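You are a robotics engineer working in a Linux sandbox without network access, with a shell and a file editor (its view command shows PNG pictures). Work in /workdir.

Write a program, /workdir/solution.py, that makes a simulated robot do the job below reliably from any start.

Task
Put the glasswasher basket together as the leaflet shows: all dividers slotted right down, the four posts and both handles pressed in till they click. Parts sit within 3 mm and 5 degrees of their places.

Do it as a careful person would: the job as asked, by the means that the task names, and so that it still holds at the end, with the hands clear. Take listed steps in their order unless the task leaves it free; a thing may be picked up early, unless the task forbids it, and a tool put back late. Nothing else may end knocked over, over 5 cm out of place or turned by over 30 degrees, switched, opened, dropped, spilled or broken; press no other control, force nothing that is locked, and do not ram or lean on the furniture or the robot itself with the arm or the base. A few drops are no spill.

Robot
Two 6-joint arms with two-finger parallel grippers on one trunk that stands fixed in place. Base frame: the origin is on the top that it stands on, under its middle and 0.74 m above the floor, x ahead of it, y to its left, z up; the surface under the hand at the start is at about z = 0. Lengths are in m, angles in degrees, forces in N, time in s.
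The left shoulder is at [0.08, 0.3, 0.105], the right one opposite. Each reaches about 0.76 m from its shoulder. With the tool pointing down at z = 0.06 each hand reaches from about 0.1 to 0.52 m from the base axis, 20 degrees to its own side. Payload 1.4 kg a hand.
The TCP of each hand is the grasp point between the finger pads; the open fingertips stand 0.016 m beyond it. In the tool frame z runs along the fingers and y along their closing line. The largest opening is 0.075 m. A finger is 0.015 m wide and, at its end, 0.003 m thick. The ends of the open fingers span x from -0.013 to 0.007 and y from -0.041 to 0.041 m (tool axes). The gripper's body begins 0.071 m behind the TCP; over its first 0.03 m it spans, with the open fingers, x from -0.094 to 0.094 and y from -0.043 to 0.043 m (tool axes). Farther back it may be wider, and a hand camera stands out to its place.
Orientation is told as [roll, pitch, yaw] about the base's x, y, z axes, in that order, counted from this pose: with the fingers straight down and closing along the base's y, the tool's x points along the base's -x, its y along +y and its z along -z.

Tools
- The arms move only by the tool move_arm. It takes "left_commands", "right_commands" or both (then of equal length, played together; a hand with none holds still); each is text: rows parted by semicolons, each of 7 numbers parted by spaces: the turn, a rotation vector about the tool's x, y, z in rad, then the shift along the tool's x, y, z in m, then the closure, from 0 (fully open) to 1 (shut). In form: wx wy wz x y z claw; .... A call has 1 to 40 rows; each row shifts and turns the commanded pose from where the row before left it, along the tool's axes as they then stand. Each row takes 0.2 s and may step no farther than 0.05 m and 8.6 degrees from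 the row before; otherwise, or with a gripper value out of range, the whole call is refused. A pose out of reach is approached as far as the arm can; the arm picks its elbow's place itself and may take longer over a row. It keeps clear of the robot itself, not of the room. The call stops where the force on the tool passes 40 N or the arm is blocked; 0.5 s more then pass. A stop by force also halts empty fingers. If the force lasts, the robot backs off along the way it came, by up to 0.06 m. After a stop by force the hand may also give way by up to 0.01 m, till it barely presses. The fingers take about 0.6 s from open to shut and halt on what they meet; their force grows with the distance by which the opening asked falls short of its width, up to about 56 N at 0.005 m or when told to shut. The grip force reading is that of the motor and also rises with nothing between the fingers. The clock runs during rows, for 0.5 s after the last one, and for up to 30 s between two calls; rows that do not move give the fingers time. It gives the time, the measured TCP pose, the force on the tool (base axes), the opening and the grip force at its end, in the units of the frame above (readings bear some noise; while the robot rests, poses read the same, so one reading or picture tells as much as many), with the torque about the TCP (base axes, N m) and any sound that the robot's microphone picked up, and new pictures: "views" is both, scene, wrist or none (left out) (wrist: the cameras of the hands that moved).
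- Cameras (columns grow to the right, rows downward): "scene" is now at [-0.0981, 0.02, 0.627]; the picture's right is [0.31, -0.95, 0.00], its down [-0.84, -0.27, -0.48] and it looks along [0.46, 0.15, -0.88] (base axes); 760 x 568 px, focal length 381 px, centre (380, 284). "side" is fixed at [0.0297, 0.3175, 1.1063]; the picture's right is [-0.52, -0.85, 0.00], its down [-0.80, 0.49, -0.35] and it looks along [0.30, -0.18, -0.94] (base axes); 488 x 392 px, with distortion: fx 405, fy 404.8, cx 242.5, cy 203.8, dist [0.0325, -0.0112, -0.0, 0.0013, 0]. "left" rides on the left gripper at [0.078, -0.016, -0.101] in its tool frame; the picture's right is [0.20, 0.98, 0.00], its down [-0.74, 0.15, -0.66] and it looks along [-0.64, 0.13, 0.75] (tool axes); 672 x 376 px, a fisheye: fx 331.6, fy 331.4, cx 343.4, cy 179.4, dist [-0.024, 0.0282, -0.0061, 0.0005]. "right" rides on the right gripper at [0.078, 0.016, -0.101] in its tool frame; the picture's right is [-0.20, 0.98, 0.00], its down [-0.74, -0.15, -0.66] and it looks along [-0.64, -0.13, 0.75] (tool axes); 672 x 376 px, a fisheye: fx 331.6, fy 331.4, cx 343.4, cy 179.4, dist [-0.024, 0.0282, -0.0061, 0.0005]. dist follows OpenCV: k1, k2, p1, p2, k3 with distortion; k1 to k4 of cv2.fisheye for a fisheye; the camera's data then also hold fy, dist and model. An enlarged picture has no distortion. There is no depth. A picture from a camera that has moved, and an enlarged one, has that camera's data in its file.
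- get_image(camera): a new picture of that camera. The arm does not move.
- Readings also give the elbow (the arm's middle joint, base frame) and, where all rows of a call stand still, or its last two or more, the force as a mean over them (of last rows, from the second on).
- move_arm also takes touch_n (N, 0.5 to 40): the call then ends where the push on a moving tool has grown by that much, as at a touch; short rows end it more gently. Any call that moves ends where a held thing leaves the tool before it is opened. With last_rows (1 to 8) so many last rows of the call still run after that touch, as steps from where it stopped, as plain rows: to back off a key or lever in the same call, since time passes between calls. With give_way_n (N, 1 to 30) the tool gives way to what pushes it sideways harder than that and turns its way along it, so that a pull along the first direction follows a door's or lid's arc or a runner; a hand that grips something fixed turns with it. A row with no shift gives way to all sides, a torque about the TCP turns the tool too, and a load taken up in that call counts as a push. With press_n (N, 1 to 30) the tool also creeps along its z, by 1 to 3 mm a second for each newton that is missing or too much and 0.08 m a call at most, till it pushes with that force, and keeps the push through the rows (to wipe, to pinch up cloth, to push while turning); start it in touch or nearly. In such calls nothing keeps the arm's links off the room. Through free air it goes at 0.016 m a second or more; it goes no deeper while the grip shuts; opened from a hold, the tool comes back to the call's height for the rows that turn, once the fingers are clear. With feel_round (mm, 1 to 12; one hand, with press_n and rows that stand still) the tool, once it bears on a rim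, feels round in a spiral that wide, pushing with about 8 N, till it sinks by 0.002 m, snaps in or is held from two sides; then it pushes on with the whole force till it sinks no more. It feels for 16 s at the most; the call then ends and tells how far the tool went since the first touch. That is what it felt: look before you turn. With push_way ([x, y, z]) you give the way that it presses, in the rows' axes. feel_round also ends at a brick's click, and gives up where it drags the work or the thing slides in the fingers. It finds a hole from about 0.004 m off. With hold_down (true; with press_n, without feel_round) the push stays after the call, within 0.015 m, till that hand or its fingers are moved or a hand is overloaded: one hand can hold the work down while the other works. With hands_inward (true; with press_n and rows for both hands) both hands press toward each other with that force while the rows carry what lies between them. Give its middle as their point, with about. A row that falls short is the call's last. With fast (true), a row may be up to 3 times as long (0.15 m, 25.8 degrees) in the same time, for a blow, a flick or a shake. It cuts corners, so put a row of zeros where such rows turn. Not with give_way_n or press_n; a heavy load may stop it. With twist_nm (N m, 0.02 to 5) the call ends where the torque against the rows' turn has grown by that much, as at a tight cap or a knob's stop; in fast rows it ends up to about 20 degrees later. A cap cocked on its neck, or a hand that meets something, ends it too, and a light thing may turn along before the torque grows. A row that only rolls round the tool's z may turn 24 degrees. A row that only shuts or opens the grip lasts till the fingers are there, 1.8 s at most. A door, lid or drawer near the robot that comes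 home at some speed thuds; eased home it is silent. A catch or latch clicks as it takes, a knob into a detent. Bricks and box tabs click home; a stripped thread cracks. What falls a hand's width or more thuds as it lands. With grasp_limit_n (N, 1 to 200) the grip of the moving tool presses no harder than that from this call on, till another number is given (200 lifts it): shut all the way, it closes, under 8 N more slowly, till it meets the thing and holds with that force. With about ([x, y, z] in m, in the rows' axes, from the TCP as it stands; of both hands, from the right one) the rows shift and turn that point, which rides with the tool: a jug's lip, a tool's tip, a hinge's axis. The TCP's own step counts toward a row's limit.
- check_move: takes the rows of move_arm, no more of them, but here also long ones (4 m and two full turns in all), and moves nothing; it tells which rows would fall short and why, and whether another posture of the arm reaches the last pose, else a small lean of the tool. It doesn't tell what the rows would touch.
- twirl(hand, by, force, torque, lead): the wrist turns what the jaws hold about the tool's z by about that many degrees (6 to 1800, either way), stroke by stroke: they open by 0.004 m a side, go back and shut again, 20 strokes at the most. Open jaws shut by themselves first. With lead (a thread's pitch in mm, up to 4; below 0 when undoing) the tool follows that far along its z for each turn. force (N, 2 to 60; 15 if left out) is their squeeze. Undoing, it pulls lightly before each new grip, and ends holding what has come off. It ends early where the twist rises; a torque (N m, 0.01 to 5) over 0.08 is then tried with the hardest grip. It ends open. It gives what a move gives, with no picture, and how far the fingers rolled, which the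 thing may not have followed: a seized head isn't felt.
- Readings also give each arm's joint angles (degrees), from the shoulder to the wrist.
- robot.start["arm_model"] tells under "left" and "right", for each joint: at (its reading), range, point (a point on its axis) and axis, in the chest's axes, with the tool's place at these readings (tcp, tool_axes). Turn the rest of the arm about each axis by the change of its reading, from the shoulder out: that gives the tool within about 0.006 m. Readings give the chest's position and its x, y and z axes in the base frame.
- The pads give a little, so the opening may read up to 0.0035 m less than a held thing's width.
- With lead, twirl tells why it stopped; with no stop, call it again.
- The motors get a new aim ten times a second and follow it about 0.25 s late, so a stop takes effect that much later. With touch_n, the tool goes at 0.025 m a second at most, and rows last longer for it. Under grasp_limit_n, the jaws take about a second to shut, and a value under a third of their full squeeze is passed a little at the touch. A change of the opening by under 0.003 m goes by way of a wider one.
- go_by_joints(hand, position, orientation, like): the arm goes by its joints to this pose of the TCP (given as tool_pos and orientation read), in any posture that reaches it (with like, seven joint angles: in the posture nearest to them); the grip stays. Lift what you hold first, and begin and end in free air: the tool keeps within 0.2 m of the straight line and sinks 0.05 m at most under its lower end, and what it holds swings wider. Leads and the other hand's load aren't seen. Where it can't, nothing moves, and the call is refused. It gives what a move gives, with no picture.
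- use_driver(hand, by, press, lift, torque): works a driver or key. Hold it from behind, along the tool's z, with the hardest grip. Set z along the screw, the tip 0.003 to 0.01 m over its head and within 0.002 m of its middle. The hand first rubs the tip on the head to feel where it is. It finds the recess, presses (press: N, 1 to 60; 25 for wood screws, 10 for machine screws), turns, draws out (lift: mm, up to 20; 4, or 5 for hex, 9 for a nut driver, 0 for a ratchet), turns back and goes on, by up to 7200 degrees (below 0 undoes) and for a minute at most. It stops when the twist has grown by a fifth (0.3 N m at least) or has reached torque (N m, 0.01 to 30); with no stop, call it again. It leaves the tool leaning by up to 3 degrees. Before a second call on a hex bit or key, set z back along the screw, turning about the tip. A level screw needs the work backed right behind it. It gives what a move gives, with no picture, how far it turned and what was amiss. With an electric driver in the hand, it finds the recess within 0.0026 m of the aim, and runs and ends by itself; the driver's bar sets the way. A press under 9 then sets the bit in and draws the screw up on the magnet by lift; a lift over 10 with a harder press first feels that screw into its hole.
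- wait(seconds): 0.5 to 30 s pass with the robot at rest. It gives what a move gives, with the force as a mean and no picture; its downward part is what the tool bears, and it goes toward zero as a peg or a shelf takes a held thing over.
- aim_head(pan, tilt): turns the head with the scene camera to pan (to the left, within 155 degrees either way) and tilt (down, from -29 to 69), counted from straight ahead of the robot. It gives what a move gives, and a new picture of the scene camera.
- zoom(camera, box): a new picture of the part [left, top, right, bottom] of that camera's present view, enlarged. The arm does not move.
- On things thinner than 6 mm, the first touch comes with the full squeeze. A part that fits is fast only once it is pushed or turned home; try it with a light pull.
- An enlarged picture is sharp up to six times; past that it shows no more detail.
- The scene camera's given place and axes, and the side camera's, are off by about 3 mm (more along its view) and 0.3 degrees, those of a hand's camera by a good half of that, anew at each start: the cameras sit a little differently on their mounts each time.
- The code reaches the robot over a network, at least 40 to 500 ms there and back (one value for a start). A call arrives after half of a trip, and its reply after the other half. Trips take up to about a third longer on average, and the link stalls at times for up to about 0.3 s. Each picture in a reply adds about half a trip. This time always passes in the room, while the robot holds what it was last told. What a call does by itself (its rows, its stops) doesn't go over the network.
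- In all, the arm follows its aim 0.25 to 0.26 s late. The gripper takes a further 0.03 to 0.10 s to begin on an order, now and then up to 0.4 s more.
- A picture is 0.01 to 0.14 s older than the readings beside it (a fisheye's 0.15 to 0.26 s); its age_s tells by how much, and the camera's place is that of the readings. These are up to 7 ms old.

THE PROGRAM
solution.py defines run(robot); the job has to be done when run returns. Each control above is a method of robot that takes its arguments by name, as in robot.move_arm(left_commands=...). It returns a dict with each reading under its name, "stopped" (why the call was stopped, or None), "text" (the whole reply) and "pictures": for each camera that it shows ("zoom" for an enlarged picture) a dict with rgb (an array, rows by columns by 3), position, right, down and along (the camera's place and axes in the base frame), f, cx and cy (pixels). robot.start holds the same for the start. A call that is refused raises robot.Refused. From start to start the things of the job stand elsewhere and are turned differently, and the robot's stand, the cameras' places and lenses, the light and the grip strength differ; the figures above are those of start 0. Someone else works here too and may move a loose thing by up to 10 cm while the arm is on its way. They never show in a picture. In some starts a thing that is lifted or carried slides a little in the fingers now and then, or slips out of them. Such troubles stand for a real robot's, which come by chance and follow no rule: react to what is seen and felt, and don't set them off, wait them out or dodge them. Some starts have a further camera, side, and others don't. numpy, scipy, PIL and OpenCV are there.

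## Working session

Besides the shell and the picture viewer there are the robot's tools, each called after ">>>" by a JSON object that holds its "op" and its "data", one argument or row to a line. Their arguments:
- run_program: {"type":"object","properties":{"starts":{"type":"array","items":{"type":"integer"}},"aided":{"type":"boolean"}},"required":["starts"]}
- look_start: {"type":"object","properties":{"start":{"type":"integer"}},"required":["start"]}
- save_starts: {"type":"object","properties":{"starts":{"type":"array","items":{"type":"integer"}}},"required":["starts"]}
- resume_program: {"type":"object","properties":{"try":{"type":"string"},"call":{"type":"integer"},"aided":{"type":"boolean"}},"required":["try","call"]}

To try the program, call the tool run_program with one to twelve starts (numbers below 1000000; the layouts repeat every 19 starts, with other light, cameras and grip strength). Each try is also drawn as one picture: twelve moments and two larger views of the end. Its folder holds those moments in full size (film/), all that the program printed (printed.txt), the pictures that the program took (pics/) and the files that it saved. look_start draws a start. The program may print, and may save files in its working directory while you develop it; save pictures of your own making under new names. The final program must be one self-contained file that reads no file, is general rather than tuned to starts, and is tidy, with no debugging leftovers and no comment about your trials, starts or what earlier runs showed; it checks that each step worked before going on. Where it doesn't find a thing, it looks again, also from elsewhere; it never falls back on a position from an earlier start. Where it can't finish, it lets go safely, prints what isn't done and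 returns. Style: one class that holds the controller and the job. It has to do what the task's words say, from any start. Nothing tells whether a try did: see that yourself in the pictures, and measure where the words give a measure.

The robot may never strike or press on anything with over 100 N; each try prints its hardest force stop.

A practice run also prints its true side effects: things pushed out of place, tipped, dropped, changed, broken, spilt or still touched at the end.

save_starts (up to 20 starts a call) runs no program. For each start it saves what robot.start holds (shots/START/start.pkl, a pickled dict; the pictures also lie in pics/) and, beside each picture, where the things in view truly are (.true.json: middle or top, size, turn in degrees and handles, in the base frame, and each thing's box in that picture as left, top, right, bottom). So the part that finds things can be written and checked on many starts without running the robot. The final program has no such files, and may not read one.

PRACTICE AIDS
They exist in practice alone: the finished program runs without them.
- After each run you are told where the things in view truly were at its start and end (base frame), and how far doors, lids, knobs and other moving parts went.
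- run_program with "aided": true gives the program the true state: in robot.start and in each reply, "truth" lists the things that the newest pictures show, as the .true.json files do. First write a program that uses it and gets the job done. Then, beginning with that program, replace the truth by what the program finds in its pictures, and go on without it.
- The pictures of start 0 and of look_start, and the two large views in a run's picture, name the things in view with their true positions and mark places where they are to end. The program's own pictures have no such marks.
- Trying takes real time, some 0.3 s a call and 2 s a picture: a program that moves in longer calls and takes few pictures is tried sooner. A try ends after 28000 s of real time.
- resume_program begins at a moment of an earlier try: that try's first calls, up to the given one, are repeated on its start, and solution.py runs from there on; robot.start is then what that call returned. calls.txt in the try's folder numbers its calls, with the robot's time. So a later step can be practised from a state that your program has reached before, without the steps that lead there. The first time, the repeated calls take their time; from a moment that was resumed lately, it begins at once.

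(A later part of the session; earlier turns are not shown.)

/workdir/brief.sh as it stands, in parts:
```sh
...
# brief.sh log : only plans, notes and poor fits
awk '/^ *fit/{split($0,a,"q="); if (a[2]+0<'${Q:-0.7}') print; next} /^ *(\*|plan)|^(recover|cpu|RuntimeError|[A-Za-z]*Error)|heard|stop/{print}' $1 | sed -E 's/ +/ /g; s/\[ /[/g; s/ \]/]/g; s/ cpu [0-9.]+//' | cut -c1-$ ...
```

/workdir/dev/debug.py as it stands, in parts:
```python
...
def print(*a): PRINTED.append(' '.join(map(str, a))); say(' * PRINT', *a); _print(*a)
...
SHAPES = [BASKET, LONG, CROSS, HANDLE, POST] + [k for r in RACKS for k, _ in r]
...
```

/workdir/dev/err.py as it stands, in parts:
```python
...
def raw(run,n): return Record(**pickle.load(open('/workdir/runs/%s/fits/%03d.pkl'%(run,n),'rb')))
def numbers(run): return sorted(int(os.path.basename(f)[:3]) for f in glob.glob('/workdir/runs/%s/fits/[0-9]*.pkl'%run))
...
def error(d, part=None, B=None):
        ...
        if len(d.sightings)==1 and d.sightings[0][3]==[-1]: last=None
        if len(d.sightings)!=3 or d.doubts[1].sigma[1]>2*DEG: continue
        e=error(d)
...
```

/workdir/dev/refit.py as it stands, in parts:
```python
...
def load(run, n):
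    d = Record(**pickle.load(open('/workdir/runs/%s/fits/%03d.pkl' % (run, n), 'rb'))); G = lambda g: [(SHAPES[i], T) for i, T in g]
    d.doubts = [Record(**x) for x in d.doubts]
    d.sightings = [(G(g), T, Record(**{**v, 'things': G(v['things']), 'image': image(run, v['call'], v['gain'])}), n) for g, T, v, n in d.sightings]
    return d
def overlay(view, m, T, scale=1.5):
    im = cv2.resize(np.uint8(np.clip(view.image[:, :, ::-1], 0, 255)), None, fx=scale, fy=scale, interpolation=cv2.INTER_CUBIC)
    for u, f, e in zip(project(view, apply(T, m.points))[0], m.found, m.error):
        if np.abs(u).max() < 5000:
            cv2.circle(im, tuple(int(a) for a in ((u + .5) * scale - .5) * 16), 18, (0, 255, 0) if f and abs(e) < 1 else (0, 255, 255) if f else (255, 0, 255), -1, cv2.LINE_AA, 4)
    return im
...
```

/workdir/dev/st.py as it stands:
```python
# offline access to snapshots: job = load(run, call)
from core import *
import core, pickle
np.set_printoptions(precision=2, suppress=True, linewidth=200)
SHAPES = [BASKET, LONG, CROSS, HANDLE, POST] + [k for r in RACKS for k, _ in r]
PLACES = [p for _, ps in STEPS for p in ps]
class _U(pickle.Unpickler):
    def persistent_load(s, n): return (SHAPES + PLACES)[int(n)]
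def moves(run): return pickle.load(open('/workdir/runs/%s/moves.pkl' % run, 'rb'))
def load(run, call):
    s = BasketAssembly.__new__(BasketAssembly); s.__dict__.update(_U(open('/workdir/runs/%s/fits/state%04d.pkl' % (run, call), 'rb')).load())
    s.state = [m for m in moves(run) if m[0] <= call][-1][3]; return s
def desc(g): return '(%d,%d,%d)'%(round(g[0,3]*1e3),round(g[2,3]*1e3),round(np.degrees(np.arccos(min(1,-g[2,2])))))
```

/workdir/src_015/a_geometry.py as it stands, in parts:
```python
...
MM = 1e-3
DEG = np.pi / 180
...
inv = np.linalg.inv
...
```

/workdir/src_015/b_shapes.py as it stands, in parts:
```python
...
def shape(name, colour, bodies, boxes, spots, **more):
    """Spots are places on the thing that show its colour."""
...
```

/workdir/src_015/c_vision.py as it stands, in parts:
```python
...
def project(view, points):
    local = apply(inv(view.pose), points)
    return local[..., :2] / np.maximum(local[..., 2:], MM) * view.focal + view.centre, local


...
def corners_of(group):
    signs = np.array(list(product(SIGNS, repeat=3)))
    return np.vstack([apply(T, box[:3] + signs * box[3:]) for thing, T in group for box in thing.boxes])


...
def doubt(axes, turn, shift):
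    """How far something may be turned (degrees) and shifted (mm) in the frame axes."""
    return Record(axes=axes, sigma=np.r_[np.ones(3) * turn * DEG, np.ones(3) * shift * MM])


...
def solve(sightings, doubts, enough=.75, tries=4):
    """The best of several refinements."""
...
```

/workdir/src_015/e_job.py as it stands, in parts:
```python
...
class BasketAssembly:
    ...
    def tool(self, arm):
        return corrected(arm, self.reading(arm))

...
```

```bash
cd /workdir/dev && sed -i "s/d.doubts\[1\].sigma\[1\]/d.doubts[1]['sigma'][1]/" err.py && T=1.1 python3 err.py $(cd ../runs; ls -d 019* 020*)
```

```text
019_start19
  103-110 handl [-177.    0.] mean [-0.2  1.4 -0.2] sd [0.2 0.1 0.3] tilt [2, 0, 0] [1.4 0.2 0. ]
  142-151 post [174. 132.] mean [ 1.1 -1.2 -1. ] sd [0.  0.1 0.5] tilt [1, 0, 0] [1.2 0.2 0.1]
  159-165 post [ 175. -132.] mean [ 0.4 -1.2 -0.9] sd [0.4 0.4 0.2] tilt [0, 0, 0] [0.5 0.7 0.3]
  185-191 post [-174. -131.] mean [-0.3 -1.7  0.4] sd [0.3 0.7 0.2] tilt [1, 2, 2] [1.1 0.3 0.3]
020_start123456
  157-161 post [ 174. -132.] mean [-0.2 -1.3  1.1] sd [0.1 0.1 0.3] tilt [0, 1, 0] [0.9 1.1 0.1]
  168-177 post [174. 133.] mean [ 0.5  2.2 -2.2] sd [0.2 0.3 0.3] tilt [1, 1, 1] [0.4 0.8 0.5]
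020_start2026
020_start23
020_start24
020_start25
  41-49 cross [-34.   0.] mean [ 0.2 -1.1 -1.1] sd [0.4 0.1 0.3] tilt [0, 0, 0] [0.2 0.4 0.6]
  124-128 post [ 174. -132.] mean [ 0.4 -1.1 -0.3] sd [0.3 0.4 0.1] tilt [2, 1, 1] [2.8 1.1 0.7]
020_start28
  41-49 cross [-102.   -0.] mean [ 0.3  1.2 -0.4] sd [0.3 0.3 0.3] tilt [0, 0, 0] [0.4 0.2 0.1]
  158-164 post [174. 131.] mean [ 0.3  1.2 -0.1] sd [0.3 0.1 0.1] tilt [2, 1, 1] [1.7 0.1 0.4]
020_start34
  72-79 cross [-102.    1.] mean [-1.  -1.5 -3.4] sd [0.1 0.4 0.2] tilt [1, 0, 0] [1.2 0.3 0.3]
  143-148 post [-175.  131.] mean [0.4 1.2 0.5] sd [0.1 0.1 0. ] tilt [1, 1, 1] [1.8 0.9 0.2]
020_start35
020_start37
020_start4321
  168-174 post [-173.  134.] mean [0.2 1.1 0.1] sd [0.4 0.9 0.5] tilt [1, 0, 0] [0.6 0.1 0.1]
020_start500009
  100-106 handl [177.   0.] mean [-0.5  1.3 -1.5] sd [0.  0.2 0.1] tilt [2, 1, 1] [1.6 0.3 0.4]
020_start77777
```

```bash
cd /workdir/dev && python3 - <<'E'
from err import *
run='020_start34'
for n in numbers(run):
    if n<170: continue
    d=raw(run,n)
    if len(d.sightings)!=3 or d.doubts[1]['sigma'][1]>2*DEG: continue
    k,e,m,t,l=error(d); print(n,'q %.2f'%d.quality,'err',np.round(e,1),'true',np.round(m-e-(-174,-131.5,102),1),'tilt',t,'%.1f'%l)
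E
grep -A14 "fit 180 " ../runs/020_start34/log.txt | sed -E 's/ +/ /g; s/\[ /[/g; s/ \]/]/g; s/ cpu [0-9.]+//' | cut -c1-200
```

```text
172 q 0.60 err [-0.  -1.7 -1.6] true [-0.3 -0.1 34. ] tilt 2 1.3
175 q 0.75 err [ 0.2 -0.  -3.2] true [ 0.7  0.9 27. ] tilt 5 1.4
177 q 0.74 err [ 0.2 -0.7 -2.9] true [-0.3  1.9 16. ] tilt 4 0.4
179 q 0.75 err [-0.6 -1.1 -3.1] true [ 0.7  0.9 16. ] tilt 4 0.2
181 q 0.75 err [ 0.1 -0.5 -3.1] true [-0.3 -0.1 16. ] tilt 4 0.1
183 q 0.74 err [-0.3 -0.5 -3. ] true [-0.3  0.9 16. ] tilt 5 0.2
185 q 0.76 err [-0.2 -0.7 -3. ] true [-0.3  0.9 16. ] tilt 5 0.2
187 q 0.75 err [-0.  -1.1 -3.1] true [-0.3  0.9 16. ] tilt 4 0.3
189 q 0.75 err [-0.1 -0.4 -2.9] true [-0.3  0.9 16. ] tilt 4 0.2
191 q 0.75 err [-0.5 -0.4 -2.8] true [ 0.7 -0.1 16. ] tilt 5 0.2
193 q 0.76 err [ 0.   0.  -2.9] true [-0.3  0.9 16. ] tilt 5 0.1
195 q 0.75 err [-0.7 -0.4 -3.1] true [ 0.7 -0.1 16. ] tilt 5 0.3
198 q 0.76 err [-0.3 -0.7 -2.7] true [-0.3  1.9 47. ] tilt 5 0.3
200 q 0.73 err [-0.1  0.1 -3.2] true [-0.3  0.9 28. ] tilt 6 1.1
202 q 0.76 err [-0.3 -0.4 -3.1] true [-0.3  0.9 16. ] tilt 5 0.6
204 q 0.74 err [-0.2 -0.8 -3.2] true [-0.3  0.9 16. ] tilt 5 0.3
206 q 0.76 err [-0.1 -0.  -3.2] true [-0.3 -0.1 16. ] tilt 5 0.3
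208 q 0.75 err [-0.3  0.2 -2.8] true [-0.3  0.9 16. ] tilt 5 0.3
210 q 0.72 err [ 0.1 -0.  -2.8] true [-0.3 -0.1 16. ] tilt 5 0.3
212 q 0.75 err [-0.6 -0.4 -3. ] true [ 0.7 -0.1 16. ] tilt 6 0.3
214 q 0.75 err [ 0.1 -0.5 -3.1] true [-0.3  0.9 16. ] tilt 5 0.1
216 q 0.71 err [-0.3 -0.4 -3.3] true [ 0.6 -1.1 16. ] tilt 6 0.0
218 q 0.71 err [-0.2 -0.2 -2.7] true [ 0.7  0.9 16. ] tilt 6 0.2
220 q 0.66 err [-0.1  0.5 -2.6] true [ 0.7 -0.1 16. ] tilt 6 0.0
224 q 0.66 err [-0.  -0.9 -3.6] true [-0.3  2.9 43. ] tilt 6 0.2
227 q 0.82 err [-0.1 -1.3 -1.3] true [-2.3  2.  24. ] tilt 3 1.4
229 q 0.82 err [-0.5 -1.  -2.3] true [ 0.7  0.9 24. ] tilt 2 0.2
231 q 0.82 err [-0.8 -1.4 -1.6] true [ 0.7 -0.1 14. ] tilt 1 0.8
 fit 180 basket q=0.83 [0.83] [395] [-0.2 0.1 -0. 0. -0. -0.5]
 fit 181 post q=0.75 [0.82 0.65 0.78] [85, 110, 108] [-0. 0. 0.1 -0.1 -0.3 0.1] [-0. -0. 0. -0.2 -0.2 0.1]
 hand [-3.37 -0.64 -1.31] [-4.74 4.99 4.81]
 * align [[0.6, -0.2, 12.9]] lean 0.1
 #406 r t=758 n=16 p [446. -187.5 141.1] lag [1.91 -0.58 -5.91] [0.02 -0.63 0.05] F [4.8, 1.1, 3.6] w 0.0186 q [17. 19. 79. 61. 95. 14.] 
 fit 182 basket q=0.84 [0.84] [402] [-0.2 0.1 0. 0. 0.1 -0.5]
 fit 183 post q=0.74 [0.73 0.75 0.75] [88, 110, 111] [0.1 -0. 0.1 -0.1 -0.6 -0.] [-0. -0. 0. -0.4 -0.2 0.1]
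 hand [-3.44 -0.52 -1.4] [-4.68 4.39 4.87]
 * align [[-0.6, -0.8, 13.0]] lean 0.2
 #409 r t=764 n=15 p [445.9 -186.5 141.1] lag [2.26 -1.1 -6.9] [0.08 -0.64 -0.03] F [4.9, 0.7, 5.1] w 0.0186 q [17. 19. 79. 61. 95. 14.] 
 fit 184 basket q=0.82 [0.82] [404] [-0.2 0.1 0. -0. 0. -0.5]
 fit 185 post q=0.76 [0.76 0.72 0.79] [87, 109, 111] [-0. 0. 0.1 -0.1 -0.8 0.1] [-0. 0. 0. -0.4 -0.3 0.2]
 hand [-3.38 -0.53 -1.49] [-4.52 3.62 4.84]
 * align [[-0.4, -0.6, 13.0]] lean 0.2
 #412 r t=769 n=16 p [446.4 -187.1 140.9] lag [1.9 -0.15 -7.7] [-0.11 -0.24 -0.] F [4.1, 0.6, 4.9] w 0.0186 q [17. 18. 80. 60. 95. 14.] 
```

```bash
cd /workdir/dev && grep -E "fit (17[0-5]|22[4-7]) " ../runs/020_start34/log.txt | sed -E 's/ +/ /g; s/\[ /[/g; s/ \]/]/g; s/ cpu [0-9.]+//' ; cat > crop.py <<'E'
# crop.py RUN n... : part overlays (scene, wrist) of stored sight_load fits -> /tmp/m.png
from refit import *
def crops(S,r,H=430):
    ims=[]; kind=S[0][0][0][0]
    for s,m,T in list(zip(S,r.matches,r.places))[:2]:
        im=overlay(s[2],m,T,2); p=project(s[2],corners_of([(kind,T)]))[0]*2; lo=np.maximum(p.min(0)-30,0).astype(int); hi=(p.max(0)+30).astype(int)
        im=im[lo[1]:hi[1],lo[0]:hi[0]]; f=min(H/im.shape[0],H/im.shape[1]); im=cv2.resize(im,None,fx=f,fy=f,interpolation=cv2.INTER_AREA)
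        ims.append(cv2.copyMakeBorder(im,0,H,0,H,0)[:H,:H])
    return np.vstack(ims)
if __name__=='__main__':
    o=[]
    for a in sys.argv[1:]:
        if '_' in a: run=a; continue
        d=load(run,int(a)); r=solve(d.sightings,d.doubts,d.enough,d.tries); o.append(crops(d.sightings,r)); print(a,r.quality,r.shares)
    cv2.imwrite('/tmp/m.png',np.hstack(o))
E
python3 crop.py 020_start34 172 173 181
```

```text
 fit 170 post q=0.92 [0.92] [191] [-0.1 -0.3 0.2 0.7 -1.7 -0.2]
 fit 171 basket q=0.84 [0.84] [406] [-0.2 0.1 -0. -0.1 0.3 -0.4]
 fit 172 post q=0.60 [0.55 0.37 0.87] [94, 111, 108] [0. 0.3 0.4 0.8 0.1 4.5] [-0.1 -0.3 0. -0. -1.7 0.5]
 fit 173 post q=0.76 [0.86 0.53 0.87] [102, 116, 108] [0.3 0.4 0.4 0.7 0.4 4.3] [-0. -5.1 0. 4.2 -1.6 -0.1]
 fit 174 basket q=0.84 [0.84] [392] [-0.2 0.1 -0. 0. -0. -0.5]
 fit 175 post q=0.75 [0.83 0.65 0.78] [88, 114, 113] [0.1 -0.1 -0.2 0.3 1.4 0.8] [-0. -0.1 0. -0.4 -0.4 0.1]
 fit 224 post q=0.66 [0.44 0.69 0.84] [99, 116, 129] [-0.2 -0. -0.1 0.5 1. 0.7] [0. 0.4 -0. 0.7 -0.9 0.2]
 fit 225 post q=0.79 [0.78 0.75 0.84] [93, 109, 129] [-0.4 -0. -0.1 0.5 0.8 0.9] [-0. 5.1 0. -2.4 -0.9 0.2]
 fit 226 basket q=0.85 [0.85] [389] [-0.2 0.1 -0. -0. -0.1 -0.6]
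 fit 227 post q=0.82 [0.81 0.82 0.85] [98, 110, 97] [-0. 0.1 0.2 -0.6 -1.4 -0.1] [-0. 0.1 0. 0.2 0.1 0.1]
172 0.597643743033814 [0.55 0.37 0.87]
173 0.7558660756767586 [0.86 0.53 0.87]
181 0.748920578332343 [0.82 0.65 0.78]
```

View /tmp/m.png

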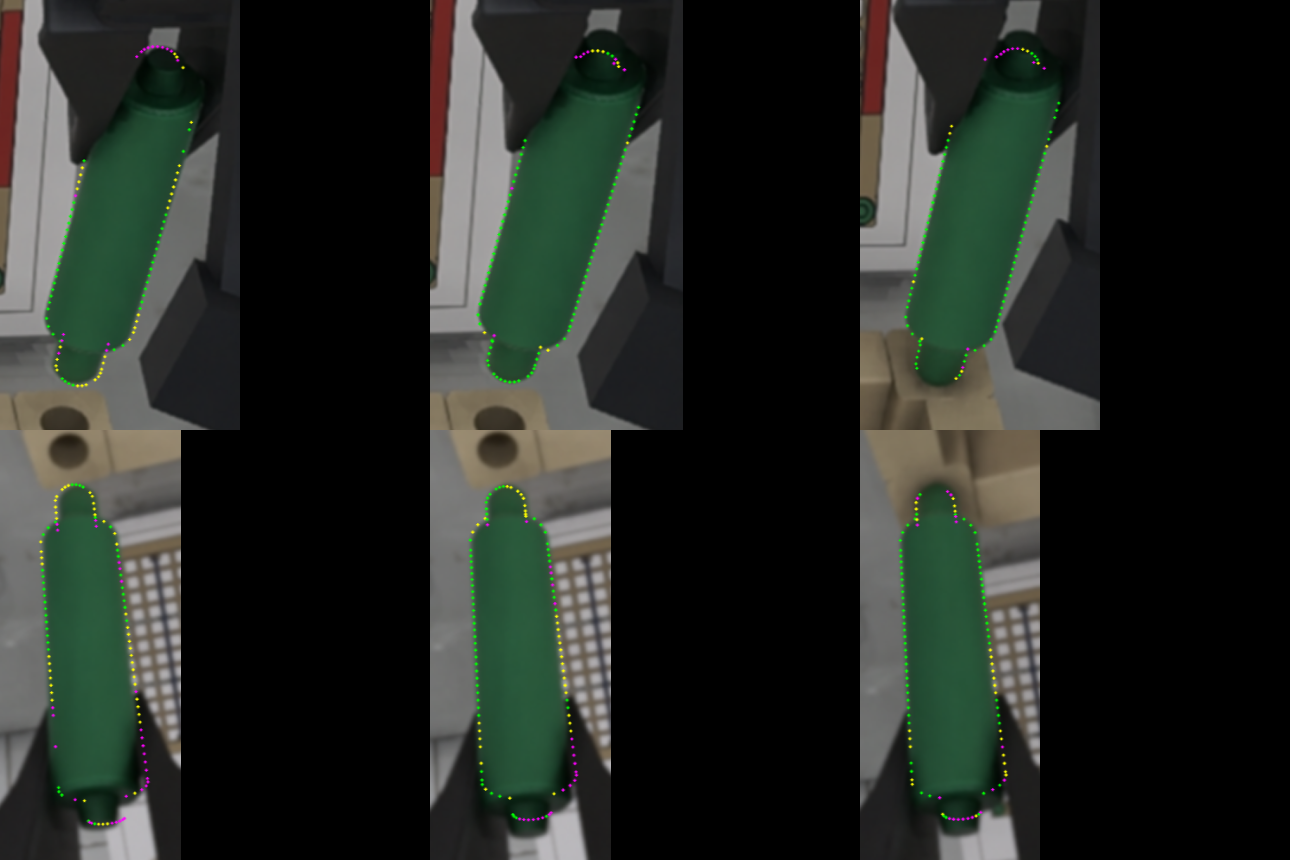

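```bash
cd /workdir/dev && cat > pri.py <<'E'
# pri.py KIND runs... : refits first and last sight_load of each carry under several priors
from err import *
from multiprocessing import Pool
def groups(run):
    G=[]; last=None
    for n in numbers(run):
        d=raw(run,n)
        if len(d.sightings)==1 and d.sightings[0][3]==[-1]: last=None
        if len(d.sightings)!=3 or d.doubts[1]['sigma'][1]>2*DEG: continue
        if last is None: G.append((SHAPES[d.sightings[0][0][0][0]].name,[])); last=1
        G[-1][1].append(n)
    return G
def refit(run,ns,n,turn,shift):
    d0=raw(run,ns[0]); grip=inv(d0.sightings[0][1])@d0.doubts[0]['axes']
    d=load(run,n); tool=d.doubts[0].axes; guess=tool@inv(grip)
    S=[(g,guess if i<2 else T,v,s) for i,(g,T,v,s) in enumerate(d.sightings)]; S[2][2].things=[(S[0][0][0][0],guess)]
    return d,S,solve(S,[d.doubts[0],doubt(tool,turn,shift)])
PRIORS=eval(os.environ.get('P','[((.06,.2,.06),(.5,1,.5)),((1,.2,1),(.5,1,.5)),((1,.6,1),(1,1,1)),((2,8,2),(8,1,8))]'))
def job(a):
    run,ns=a; out=[]
    for n in (ns[0],ns[min(2,len(ns)-1)]):
        row=[]
        for turn,shift in PRIORS:
            d,S,r=refit(run,ns,n,turn,shift); e=error(d,r.pose)
            row.append(np.r_[r.quality,r.shares[:2],e[1],e[4]-e[3],r.state[1,:3]/DEG,r.state[1,3:]/MM] if e else np.full(13,np.nan))
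        out.append(row)
    return out
if __name__=='__main__':
    jobs=[(run,ns) for run in sys.argv[2:] for k,ns in groups(run) if k.startswith(sys.argv[1])]
    R=np.array(Pool(2).map(job,jobs)); pickle.dump((jobs,R),open('/tmp/pri_%s.pkl'%sys.argv[1],'wb'))
    A=R.reshape(-1,len(PRIORS),13)
    for i,p in enumerate(PRIORS):
        print(p,'q',np.nanmean(A[:,i,:3],0),'min',np.nanmin(A[:,i,0]).round(2),'\n   err rms',np.sqrt(np.nanmean(A[:,i,3:7]**2,0)),'max',np.nanmax(np.abs(A[:,i,3:7]),0),'\n   state mean',np.nanmean(A[:,i,7:],0),'sd',np.nanstd(A[:,i,7:],0),'max',np.nanmax(np.abs(A[:,i,7:]),0))
E
export OMP_NUM_THREADS=1; time python3 pri.py post $(cd ../runs; ls -d 019* 020*)
```

```text
((0.06, 0.2, 0.06), (0.5, 1, 0.5)) q [0.76 0.81 0.67] min 0.58 
   err rms [0.49 0.92 0.66 0.66] max [1.13 2.45 2.05 1.82] 
   state mean [-0.   -0.09  0.   -0.25 -0.5   0.23] sd [0.03 0.11 0.03 0.68 0.99 0.38] max [0.07 0.34 0.07 2.12 2.86 1.16]
((1, 0.2, 1), (0.5, 1, 0.5)) q [0.79 0.84 0.73] min 0.6 
   err rms [0.51 0.92 0.61 0.53] max [1.24 2.48 2.17 1.77] 
   state mean [-0.08 -0.09  0.06 -0.25 -0.56  0.22] sd [0.55 0.09 0.52 0.67 1.17 0.38] max [1.47 0.31 1.56 2.05 2.97 1.16]
((1, 0.6, 1), (1, 1, 1)) q [0.8  0.85 0.75] min 0.61 
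   err rms [0.5  0.94 0.68 0.51] max [1.17 2.47 1.94 1.44] 
   state mean [-0.04 -0.35  0.04 -0.16 -0.57  0.45] sd [0.55 0.28 0.51 0.79 1.15 0.7 ] max [1.42 0.96 1.54 2.18 2.93 2.3 ]
((2, 8, 2), (8, 1, 8)) q [0.8  0.84 0.75] min 0.59 
   err rms [0.65 1.14 1.17 1.13] max [3.18 3.16 5.49 5.48] 
   state mean [ 0.02 -0.73  0.02  0.15 -0.55  0.63] sd [0.84 1.1  0.88 1.26 1.14 1.53] max [2.15 5.43 3.08 3.96 2.93 5.63]
real	1m0.875s
user	1m43.878s
sys	0m3.390s
```

```bash
cd /workdir/dev && export OMP_NUM_THREADS=1; export P='[((.06,.2,.06),(.5,1,.5)),((.3,.3,.3),(1,1,1)),((1,.6,1),(1,1,1)),((.06,3,.06),(5,1,5))]'; for k in handle cross long; do echo $k; python3 pri.py $k $(cd ../runs; ls -d 019* 020*); done
```

```text
handle
((0.06, 0.2, 0.06), (0.5, 1, 0.5)) q [0.75 0.76 0.62] min 0.57 
   err rms [0.34 0.67 0.76 0.76] max [0.77 1.54 2.53 2.1 ] 
   state mean [ 0.   -0.06  0.02 -0.6  -0.48  0.07] sd [0.05 0.15 0.03 0.72 1.07 0.42] max [0.11 0.32 0.1  2.22 3.22 1.03]
((0.3, 0.3, 0.3), (1, 1, 1)) q [0.8  0.85 0.7 ] min 0.71 
   err rms [0.33 0.64 0.77 0.59] max [0.88 1.51 2.52 1.98] 
   state mean [-0.04 -0.11  0.1  -0.75 -0.54  0.  ] sd [0.5  0.26 0.27 0.87 1.16 0.49] max [1.31 0.55 0.63 3.01 3.38 1.19]
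((1, 0.6, 1), (1, 1, 1)) q [0.8  0.85 0.71] min 0.7 
   err rms [0.34 0.62 0.65 0.46] max [0.76 1.55 1.44 0.9 ] 
   state mean [-0.04 -0.07  0.09 -0.77 -0.53  0.03] sd [0.64 0.53 0.38 0.82 1.21 0.56] max [1.6  1.98 1.01 3.03 3.45 1.84]
((0.06, 3, 0.06), (5, 1, 5)) q [0.76 0.77 0.66] min 0.6 
   err rms [0.33 0.57 0.68 0.69] max [0.78 1.37 1.69 1.72] 
   state mean [ 0.01 -0.04  0.02 -0.77 -0.46  0.2 ] sd [0.05 0.72 0.03 0.85 1.05 0.79] max [0.1  2.19 0.1  3.04 3.19 2.24]
cross
((0.06, 0.2, 0.06), (0.5, 1, 0.5)) q [0.8  0.82 0.77] min 0.54 
   err rms [0.45 0.69 1.78 0.52] max [1.5  1.97 8.93 2.33] 
   state mean [ 0.01 -0.1  -0.   -0.05 -0.62  0.57] sd [0.08 0.09 0.03 0.68 1.07 0.52] max [0.17 0.31 0.13 2.03 2.77 2.12]
((0.3, 0.3, 0.3), (1, 1, 1)) q [0.84 0.85 0.84] min 0.69 
   err rms [0.44 0.84 1.14 0.59] max [1.51 3.33 5.86 2.33] 
   state mean [ 0.06 -0.02 -0.   -0.02 -0.63  0.74] sd [0.48 0.19 0.19 1.06 1.03 1.  ] max [1.07 0.56 0.72 3.32 2.99 3.77]
((1, 0.6, 1), (1, 1, 1)) q [0.84 0.85 0.85] min 0.68 
   err rms [0.46 0.84 1.16 0.65] max [1.72 3.51 6.47 2.29] 
   state mean [ 0.08 -0.07 -0.01 -0.01 -0.6   0.57] sd [0.56 0.43 0.22 1.05 1.03 1.04] max [1.43 1.51 0.87 3.33 2.95 3.71]
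((0.06, 3, 0.06), (5, 1, 5)) q [0.83 0.84 0.83] min 0.69 
   err rms [0.59 1.74 2.62 0.38] max [1.38 4.19 6.61 0.87] 
   state mean [ 0.01 -0.12 -0.   -0.41 -0.76  2.6 ] sd [0.06 0.6  0.03 1.48 1.17 2.52] max [ 0.17  2.62  0.12  3.62  3.04 11.41]
long
((0.06, 0.2, 0.06), (0.5, 1, 0.5)) q [0.82 0.86 0.82] min 0.54 
   err rms [0.74 0.83 3.89 1.48] max [ 3.33  4.22 16.49  6.71] 
   state mean [-0.1   0.06  0.04  0.65 -0.73 -0.16] sd [0.05 0.51 0.07 1.44 1.37 1.2 ] max [0.18 2.01 0.18 5.39 3.73 3.99]
((0.3, 0.3, 0.3), (1, 1, 1)) q [0.85 0.89 0.87] min 0.57 
   err rms [0.74 0.53 3.9  1.61] max [ 3.62  2.2  19.36  7.48] 
   state mean [-0.4  -0.    0.17  0.81 -0.89 -0.14] sd [0.19 0.56 0.23 1.84 1.23 2.12] max [0.82 1.98 0.58 6.16 4.1  7.33]
((1, 0.6, 1), (1, 1, 1)) q [0.86 0.92 0.88] min 0.56 
   err rms [0.74 0.49 3.6  1.65] max [ 3.57  1.67 18.83  8.13] 
   state mean [-0.39 -0.13  0.19  0.84 -0.87  0.  ] sd [0.39 0.98 0.3  1.82 1.17 2.33] max [1.73 4.01 1.28 6.16 4.17 7.28]
((0.06, 3, 0.06), (5, 1, 5)) q [0.88 0.94 0.88] min 0.79 
   err rms [0.57 0.4  0.43 0.37] max [1.54 0.94 0.97 0.96] 
   state mean [-0.12 -0.43  0.05  1.14 -0.57  0.85] sd [0.03 1.89 0.04 2.31 1.24 3.42] max [ 0.17  8.53  0.12  7.46  3.76 12.76]
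```

```bash
cd /workdir/dev && python3 - <<'E'
import pickle,numpy as np
np.set_printoptions(precision=1,suppress=True,linewidth=200)
for k in ('long','cross'):
    jobs,R=pickle.load(open('/tmp/pri_%s.pkl'%k,'rb'))
    for (run,ns),r in zip(jobs,R):
        for j in range(2):
            if np.abs(r[j,:,3:6]).max()>3 or np.abs(r[j,3,7:]).max()>4.5:
                print(k,run[4:],ns[0] if j==0 else ns[min(2,len(ns)-1)],j,'| q %.2f'%r[j,0,0],r[j,0,3:7],'| q %.2f'%r[j,1,0],r[j,1,3:7],'| free q %.2f'%r[j,3,0],r[j,3,3:7],'st',r[j,3,[8,10,12]])
E
```

```text
long start19 11 0 | q 0.77 [-0.5  0.2  0.8  0.7] | q 0.83 [-0.3 -0.2  0.3  0.9] | free q 0.82 [-0.2 -0.6 -0.1  0.5] st [-0.2  4.1  4.9]
long start19 15 1 | q 0.65 [-0.9  1.1  2.   0. ] | q 0.82 [-0.7  0.3  1.   0.4] | free q 0.82 [-0.6 -0.   0.5  0.1] st [-0.1  4.1  4.8]
long start123456 11 0 | q 0.61 [-0.1 -0.8  7.2 -1.3] | q 0.69 [ 0.6 -0.8  3.5 -1.2] | free q 0.94 [ 0.9 -0.2  0.1 -0. ] st [-4.   1.9  6.2]
long start123456 16 1 | q 0.62 [ 0.1 -0.4  7.9  4. ] | q 0.61 [ 0.1 -0.4  7.6  4. ] | free q 0.93 [0.7 0.  0.1 0.1] st [-4.   1.8  6.7]
long start123456 27 0 | q 0.57 [-3.3 -2.2 16.5 -6.7] | q 0.57 [-3.6 -2.2 18.1 -7. ] | free q 0.95 [-1.1 -0.3  0.6 -0.3] st [-8.4  7.4 12.7]
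long start123456 32 1 | q 0.54 [-0.5 -0.7 16.1  6.7] | q 0.58 [-0.5 -0.4 19.4  7.5] | free q 0.93 [-0.5  0.5  0.3 -0.6] st [-8.5  7.5 12.8]
long start23 11 0 | q 0.57 [ 1.3 -0.9  9.3 -0.4] | q 0.93 [ 0.9 -0.3  1.5  0.3] | free q 0.86 [ 0.9  0.1  0.8 -0.3] st [-0.2  6.6  7.7]
long start23 16 1 | q 0.54 [ 0.7 -4.2  6.1  0.3] | q 0.92 [ 0.5 -0.9  1.5  0.8] | free q 0.92 [ 0.5 -0.5  0.9  0.2] st [-0.1  6.3  8. ]
long start77777 11 0 | q 0.83 [ 0.5  1.1  0.3 -0.4] | q 0.83 [ 0.6  1.1  0.3 -0.3] | free q 0.83 [ 0.6  0.9  0.  -0.2] st [ 2.3  5.4 -1.1]
long start77777 15 1 | q 0.79 [-0.   0.3  0.8  0.1] | q 0.79 [0.1 0.3 0.8 0.2] | free q 0.79 [0.1 0.1 0.5 0.2] st [ 2.2  5.5 -0.9]
cross start19 75 1 | q 0.86 [ 0.2 -0.8 -1.5  0.3] | q 0.88 [ 0.1 -1.1 -1.   0.5] | free q 0.89 [ 0.6 -2.3 -3.   0.2] st [ 0.1 -1.7  2.3]
cross start19 86 0 | q 0.73 [-0.4  0.4  2.2  0.3] | q 0.86 [-0.3 -0.   1.   1. ] | free q 0.75 [ 0.5 -0.9 -0.4  0.4] st [-0.8  2.3  4.9]
cross start19 90 1 | q 0.69 [-0.1  1.1  2.6 -0.9] | q 0.88 [ 0.1  0.5  1.4 -0.3] | free q 0.77 [ 0.8 -0.4 -0.2 -0.3] st [-0.9  1.8  4.9]
cross start123456 73 0 | q 0.93 [ 0.6  1.  -1.6 -0.2] | q 0.91 [ 0.4  0.9 -1.3  0.3] | free q 0.93 [ 1.2  2.7 -5.5  0.1] st [ 0.5 -1.6  4.8]
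cross start123456 77 1 | q 0.89 [ 0.7  0.8 -1.5  0.2] | q 0.91 [ 0.5  0.7 -1.3  0.5] | free q 0.89 [ 1.3  2.6 -5.8  0.1] st [ 0.3 -1.5  5.1]
cross start2026 57 0 | q 0.89 [ 0.  -0.4 -1.   0.6] | q 0.90 [ 0.  -0.3 -0.5  0.8] | free q 0.89 [ 0.6  2.2 -4.3  0.6] st [-0.  -2.5  4.2]
cross start2026 61 1 | q 0.87 [-0.3 -0.5 -0.4  0.5] | q 0.90 [-0.4 -0.4  0.   0.6] | free q 0.91 [ 0.3  1.6 -3.9  0.1] st [ 0.3 -2.2  4.3]
cross start2026 87 0 | q 0.70 [-0.5 -0.4  2.9 -0.1] | q 0.83 [-0.4 -0.4  1.  -0.2] | free q 0.79 [-0.3  0.6 -1.   0.2] st [-0.8  2.   4.6]
cross start2026 91 1 | q 0.69 [-0.6 -0.2  3.1 -0.9] | q 0.82 [-0.4  0.3  0.5 -0.7] | free q 0.85 [-0.5  1.  -0.8 -0.3] st [-0.9  2.1  4.7]
cross start23 42 0 | q 0.72 [-0.3 -0.5  1.9  0.2] | q 0.88 [-0.3 -0.3  1.1  0.4] | free q 0.86 [ 0.7  4.  -6.3  0.4] st [-0.2 -2.8  9.4]
cross start23 46 1 | q 0.74 [-0.3 -0.4  1.8  0.1] | q 0.88 [-0.3 -0.3  1.2  0.6] | free q 0.86 [ 0.6  3.6 -5.5  0.4] st [-0.5 -2.1  8.5]
cross start23 57 0 | q 0.84 [-0.1  0.1 -0.  -0.2] | q 0.88 [-0.1  0.7 -0.1  0.3] | free q 0.87 [-0.9  2.5 -3.1 -0.3] st [-0.  -3.2  3.5]
cross start23 72 0 | q 0.87 [ 0.1  0.4 -1.2  0.3] | q 0.88 [ 0.2  0.7 -0.9  0.6] | free q 0.88 [ 0.7  3.6 -5.1  0.5] st [-0.3 -2.8  4.9]
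cross start23 76 1 | q 0.89 [ 0.7  0.5 -1.7  0.3] | q 0.90 [ 0.8  0.4 -1.3  0.4] | free q 0.85 [ 1.3  2.6 -6.4  0.3] st [ 0.5 -1.7  5.7]
cross start23 85 0 | q 0.67 [0.8 0.1 2.9 0.2] | q 0.78 [ 1.  -0.1  1.6  0.4] | free q 0.84 [ 0.7  1.5 -1.8  0.9] st [-0.9  2.6  5.7]
cross start23 90 1 | q 0.68 [ 0.5  0.3  2.8 -0.2] | q 0.78 [ 0.7 -0.3  1.3  0.1] | free q 0.84 [ 0.4  1.1 -1.7 -0.5] st [-0.9  2.8  5.1]
cross start23 101 0 | q 0.75 [ 0.5 -0.4  2.6  0.1] | q 0.75 [ 0.5 -0.   0.9  0.2] | free q 0.79 [ 0.5  1.5 -1.7  0.5] st [-0.6  0.5  4.7]
cross start24 56 0 | q 0.88 [-0.  -0.4 -0.4  0.1] | q 0.91 [ 0.  -0.8 -0.2  0.3] | free q 0.90 [-0.6 -3.3 -4.4 -0.1] st [ 0.2 -2.2  5. ]
cross start24 60 1 | q 0.92 [ 0.6 -0.4 -1.   0.1] | q 0.92 [ 0.6 -0.3 -0.7  0.5] | free q 0.92 [ 0.2 -2.2 -4.3  0.7] st [ 0.5 -1.3  4.3]
cross start25 41 0 | q 0.85 [-0.  -1.3 -1.6 -0.4] | q 0.87 [ 0.1 -1.2 -1.2  0.3] | free q 0.82 [-0.8 -3.7 -5.8 -0.1] st [ 0.3 -1.4  5.7]
cross start25 45 1 | q 0.85 [ 0.  -1.3 -1.5  0.2] | q 0.87 [ 0.1 -1.5 -0.8  0.8] | free q 0.83 [-0.7 -3.5 -5.1  0.6] st [ 0.4 -1.3  5. ]
cross start28 56 0 | q 0.69 [ 1.1  0.8  4.5 -2. ] | q 0.74 [ 0.9  0.7  2.7 -1.9] | free q 0.69 [ 1.3  0.7 -1.1 -0.2] st [2.  3.5 5.1]
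cross start28 61 1 | q 0.72 [ 0.2  0.1  5.1 -1.9] | q 0.81 [-0.   0.1  3.2 -1.7] | free q 0.75 [ 0.3 -0.1 -0.6  0.4] st [2.1 3.6 5.3]
cross start28 73 0 | q 0.77 [-0.   0.6 -1.4 -0.5] | q 0.83 [ 0.3  0.6 -0.8 -0. ] | free q 0.84 [-0.5  2.2 -3.6 -0.2] st [ 0.7 -1.6  3.3]
cross start28 77 1 | q 0.81 [-0.3  0.5 -1.3  0.1] | q 0.88 [-0.1  0.6 -0.7  0.5] | free q 0.90 [-0.8  2.1 -3.5  0.4] st [ 0.5 -1.7  3.2]
cross start34 72 0 | q 0.54 [ 1.5  2.   8.9 -1.7] | q 0.82 [ 1.5  3.3  5.9 -1. ] | free q 0.89 [-0.4 -1.4 -2.2  0.7] st [-2.6  2.  11.4]
cross start34 77 1 | q 0.55 [1.1 1.8 8.3 2.3] | q 0.83 [1.  3.2 4.9 2.3] | free q 0.93 [-0.6 -0.9 -2.7  0.3] st [-2.6  2.5 11.2]
cross start37 71 0 | q 0.92 [-0.1 -1.5 -1.3 -0.1] | q 0.92 [-0.1 -1.5 -0.8  0.4] | free q 0.92 [-0.4 -2.8 -3.1  0.2] st [ 0.4 -1.3  2.8]
cross start4321 75 0 | q 0.92 [-0.6 -0.6 -1.7  0.3] | q 0.94 [-0.5 -0.6 -1.4  0.3] | free q 0.94 [-1.2 -2.8 -6.6  0.8] st [ 0.5 -2.1  5.9]
cross start4321 79 1 | q 0.93 [-0.8 -0.6 -0.8  0.2] | q 0.94 [-0.7 -0.5 -0.5  0.7] | free q 0.95 [-1.4 -2.6 -5.3  0.5] st [ 0.4 -1.5  5.6]
cross start500009 56 0 | q 0.89 [ 0.2  0.8 -0.8 -0.1] | q 0.89 [ 0.2  0.7 -0.6  0.1] | free q 0.89 [ 0.9  4.2 -5.3  0.1] st [-0.2 -2.6  5.7]
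cross start500009 60 1 | q 0.88 [ 0.3  0.5 -0.8  0.3] | q 0.89 [ 0.3  0.3 -0.4  0.8] | free q 0.89 [ 1.   3.7 -5.7  0.4] st [ 0.3 -2.5  6.1]
cross start500009 73 0 | q 0.73 [-0.3  0.4  2.9 -0.7] | q 0.75 [-0.4  1.1 -0.  -0.5] | free q 0.84 [-0.5  2.1 -1.3 -0.2] st [-0.8  1.9  5.3]
cross start77777 68 0 | q 0.86 [-0.7  0.1 -0.8  0.6] | q 0.91 [-0.6 -0.  -0.5  0.7] | free q 0.92 [-1.2 -2.6 -5.8  0.4] st [ 0.8 -2.7  6. ]
cross start77777 72 1 | q 0.87 [-0.5 -0.5 -0.6  0.2] | q 0.90 [-0.4 -0.5 -0.5  0.5] | free q 0.90 [-1.  -2.5 -5.2  0.3] st [ 0.4 -1.2  5.7]
```

```bash
cd /workdir/dev && sed -n '/^fetch #24/,/align/p' ../runs/020_start123456/log.txt | sed -E 's/ +/ /g; s/\[ /[/g; s/ \]/]/g; s/ cpu [0-9.]+//' | cut -c1-170 | head -32; python3 - <<'E'
from err import *
for run,ns in (('020_start123456',(9,10,11,25,26,27)),('020_start23',(9,10,11))):
  for n in ns:
    d=raw(run,n); print(run,n,len(d.sightings),[(t['centre'],t['tilt'],t['foot_top_z']) for c in ('left',) for t in d.truth[c] if t['name']=='long divider'])
E
```

```text
fetch #24 long divider 
 fit 7 rack q=0.89 [0.89] [926] [0.2 -0.1 0. -0.2 -0. -1.7]
 plan left (15,53,10) cost 2.4 [337.68 316.57 4.16] to [0. -42.2 6.]
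 #26 l t=58 n=15 p [348.6 315.1 105.3] lag [-3.55 0.05 -3.04] [0.48 1.14 -0.09] F [0.0, 0.1, -0.6] w 0.0277 q [-4. 3. 106. 60. 88. -0.] 
 fit 8 long d q=0.74 [0.74] [575] [1. -0.6 -0.1 3.5 2.1 -2.6]
 hand [0.21 -0.16 -3.04] [-0.75 3.29 1.97]
 #28 l t=61 n=2 p [344.7 313.1 82.3] lag [0.28 0.26 -2.97] [0.36 0.39 0.18] F [-1.0, 1.1, 0.6] w 0.0277 q [-3. 5. 109. 58. 90. 0.] 
 #29 l t=62 n=1 p [346. 312.8 80.2] lag [2.85 0.59 -0.81] [0.35 -0.38 0.15] F [-1.1, 1.6, -1.1] w 0.0277 q [-3. 5. 109. 57. 90. 1.] 
 #30 l t=64 n=1 p [347.4 312.9 80.5] lag [3.54 0.71 0.44] [0.31 -0.57 0.15] F [-1.1, 1.0, 0.0] w 0.0277 q [-3. 5. 109. 57. 90. 1.] 
 #31 l t=65 n=1 p [347.7 312.9 80.7] lag [4.34 0.86 1.58] [0.27 -0.89 0.24] F [-1.7, 0.3, -1.0] w 0.0277 q [-3. 5. 109. 57. 90. 1.] 
 fit 9 long d q=0.75 [0.75] [523] [-0.1 0. 0. 0.1 -0. 0.2]
 hand [0.26 -0.15 -3.09] [-0.79 3.26 1.8]
 #33 l t=68 n=3 p [358.9 313.9 62.3] lag [-0.76 0.38 -5.24] [0.17 0.26 0.19] F [0.2, -0.4, 1.9] w 0.0277 q [-3. 7. 111. 51. 90. 1.] 
 #34 l t=70 n=1 p [353.7 313.5 54.8] lag [-0.53 0.22 -3.94] [0.02 0.48 0.23] F [-0.5, 1.1, 1.4] w 0.0277 q [-3. 7. 112. 50. 90. 1.] 
 #35 l t=72 n=0 p [353.2 314.6 54.9] lag [-0.04 -0.86 -4.04] [-0.07 0.37 0.11] F [0.1, 0.7, 0.8] w 0.0029 q [-3. 7. 112. 50. 90. 0.] 
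lift #35 left
 #36 l t=74 n=4 p [351.7 314.1 73.9] lag [1.46 -0.35 6.96] [0.02 -1.02 0.21] F [0.7, -0.5, -2.3] w 0.0029 q [-3. 7. 108. 56. 90. 1.] 
install #36 left 
 #37 l t=80 n=23 p [236.7 23.3 149.4] lag [-1.06 -3.06 -2.99] [-0.21 0.34 -0.43] F [-0.3, 0.9, 1.3] w 0.0029 q [58. 13. 83. 74. 86. -23.] 
enter #37 left [0. -42.2 6.]
 fit 10 basket q=0.98 [0.98] [383] [0. -0. -0. 0. -0. -0.]
 fit 11 long d q=0.61 [0.25 0.62 0.97] [321, 64, 204] [-0.8 1.2 -0.1 -1.9 2.2 1.3] [-0. -0.1 -0. 0.3 -2.4 0.2]
 fit 12 long d q=0.94 [0.94 0.91 0.97] [329, 68, 204] [-0.9 1.2 -0.1 -2.1 2. 1.3] [-0.1 -4. 0.1 1.9 -1.9 6.2]
 hand [1.6 0.55 -3.04] [5.39 -0.85 -0.81]
 #40 l t=86 n=15 p [235.2 22.4 137.7] lag [0.25 -1.13 3.91] [-1.02 -0.43 -0.15] F [2.3, -3.0, 0.9] w 0.0029 q [58. 17. 82. 76. 86. -23.] 
 fit 13 basket q=0.99 [0.99] [384] [0. 0. -0. -0. 0. -0.1]
 fit 14 long d q=0.92 [0.91 0.9 0.95] [334, 68, 189] [0.1 0. -0. -0.2 -0.4 0.7] [-0.1 -0.1 0. 0. 0.3 0.1]
 hand [1.52 0.61 -3.03] [5.02 -1.13 -1.53]
 * align [[-1.8, -0.9, 74.2], [-1.9, -0.2, 68.9]] lean 1.0
020_start123456 9 1 [([0.336, 0.366, 0.034], 0, [0.004, 0.064]), ([0.337, 0.316, 0.034], 0, [0.004, 0.064])]
020_start123456 10 1 [([0.336, 0.366, 0.034], 0, [0.004, 0.064]), ([0.337, 0.316, 0.034], 0, [0.004, 0.064])]
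020_start123456 11 3 [([0.336, 0.366, 0.034], 0, [0.004, 0.064]), ([0.239, 0.038, 0.119], 3, [0.081, 0.157])]
020_start123456 25 1 [([0.336, 0.366, 0.034], 0, [0.004, 0.064]), ([0.238, 0.037, 0.036], 0, [0.006, 0.066])]
020_start123456 26 1 [([0.336, 0.366, 0.034], 0, [0.004, 0.064]), ([0.238, 0.037, 0.036], 0, [0.006, 0.066])]
020_start123456 27 3 [([0.326, 0.042, 0.112], 9, [0.058, 0.167]), ([0.238, 0.037, 0.036], 0, [0.006, 0.066])]
020_start23 9 1 [([0.321, 0.374, 0.034], 0, [0.004, 0.064]), ([0.32, 0.324, 0.034], 0, [0.004, 0.064])]
020_start23 10 1 [([0.321, 0.374, 0.034], 0, [0.004, 0.064]), ([0.32, 0.324, 0.034], 0, [0.004, 0.064])]
020_start23 11 3 [([0.335, 0.049, 0.117], 1, [0.087, 0.147]), ([0.32, 0.324, 0.034], 0, [0.004, 0.064])]
```

```bash
cd /workdir/dev && python3 - <<'E'
from st import *
M=moves('020_start123456')
for n,h,want,st in M:
    if 33<=n<=46 or 66<=n<=80:
        t=st.get('truth'); print(n,st[h+'_tool_pos'],st[h+'_gripper_width'],st[h+'_gripper_force'],None if not t else [(x['centre'],x['tilt']) for x in t if x['name']=='long divider'])
print(M[12][3]['text'])
E
```

```text
33 [0.3589, 0.3139, 0.0623] 0.0277 0.1 [([0.336, 0.366, 0.034], 0), ([0.337, 0.316, 0.034], 0)]
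34 [0.3537, 0.3135, 0.0548] 0.0277 0.0 [([0.336, 0.366, 0.034], 0), ([0.337, 0.316, 0.034], 0)]
35 [0.3532, 0.3146, 0.0549] 0.0029 58.4 [([0.336, 0.366, 0.034], 0), ([0.337, 0.315, 0.034], 1)]
36 [0.3517, 0.3141, 0.0739] 0.0029 58.7 [([0.336, 0.366, 0.034], 0), ([0.334, 0.315, 0.053], 2)]
37 [0.2367, 0.0233, 0.1494] 0.0029 58.8 [([0.336, 0.366, 0.034], 0), ([0.24, 0.038, 0.119], 3)]
40 [0.2352, 0.0224, 0.1377] 0.0029 58.8 [([0.336, 0.366, 0.034], 0), ([0.237, 0.038, 0.107], 1)]
43 [0.2354, 0.0214, 0.1377] 0.0029 59.0 [([0.336, 0.366, 0.034], 0), ([0.238, 0.037, 0.107], 0)]
46 [0.2355, 0.0225, 0.1245] 0.0029 59.3 [([0.336, 0.366, 0.034], 0), ([0.237, 0.038, 0.094], 0)]
66 [0.3567, 0.3658, 0.0646] 0.0279 0.1 [([0.336, 0.366, 0.034], 0), ([0.238, 0.037, 0.036], 0)]
67 [0.3538, 0.3645, 0.0567] 0.0279 0.0 [([0.336, 0.366, 0.034], 0), ([0.238, 0.037, 0.036], 0)]
68 [0.354, 0.364, 0.0566] 0.0029 59.3 [([0.336, 0.365, 0.034], 1), ([0.238, 0.037, 0.036], 0)]
69 [0.351, 0.3638, 0.0742] 0.0029 58.9 [([0.333, 0.364, 0.051], 2), ([0.238, 0.037, 0.036], 0)]
72 [0.3228, 0.0274, 0.1532] 0.0026 58.9 [([0.326, 0.042, 0.112], 9), ([0.238, 0.037, 0.036], 0)]
75 [0.3213, 0.0232, 0.1441] 0.0026 59.3 [([0.322, 0.044, 0.105], 2), ([0.238, 0.037, 0.036], 0)]
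78 [0.3204, 0.0228, 0.1449] 0.0026 59.1 [([0.321, 0.043, 0.106], 1), ([0.238, 0.037, 0.036], 0)]
time_s: 69.7
left_tool_pos: [0.3537, 0.3135, 0.0548]
left_orientation: [-0.5, -10.3, 3.6]
left_force: [-0.5, 1.1, 1.4]
left_mean force: [-0.14, 0.34, 1.45]
left_wrist_torque: [-0.05, 0.02, -0.04]
left_gripper_width: 0.0277
left_gripper_force: 0.0
left_joint angles: [-3.0, 6.8, 0.0, 112.5, 50.4, 89.6, 0.6]
left_elbow: [0.1111, 0.3033, 0.3684]
right_tool_pos: [0.2945, -0.3156, 0.3815]
right_orientation: [15.7, -80.4, -14.3]
right_force: [0.4, 0.6, 1.8]
right_mean force: [0.26, 0.07, 1.83]
right_wrist_torque: [0.01, 0.05, 0.0]
right_gripper_width: 0.0748
right_gripper_force: 0.2
right_joint angles: [-16.0, -46.5, 0.0, 105.6, 40.6, 72.6, -0.3]
right_elbow: [-0.1055, -0.2508, 0.289]
left joints allow a turn about the tool's z of: [120.0, -120.0]
chest position: [0.0001, 0.0, 0.105]
chest axes: [[1.0, 0.0, 0.0], [0.0, 1.0, 0.0], [0.0, 0.0, 1.0]]
head pan, tilt: [5.4, 55.0]
```

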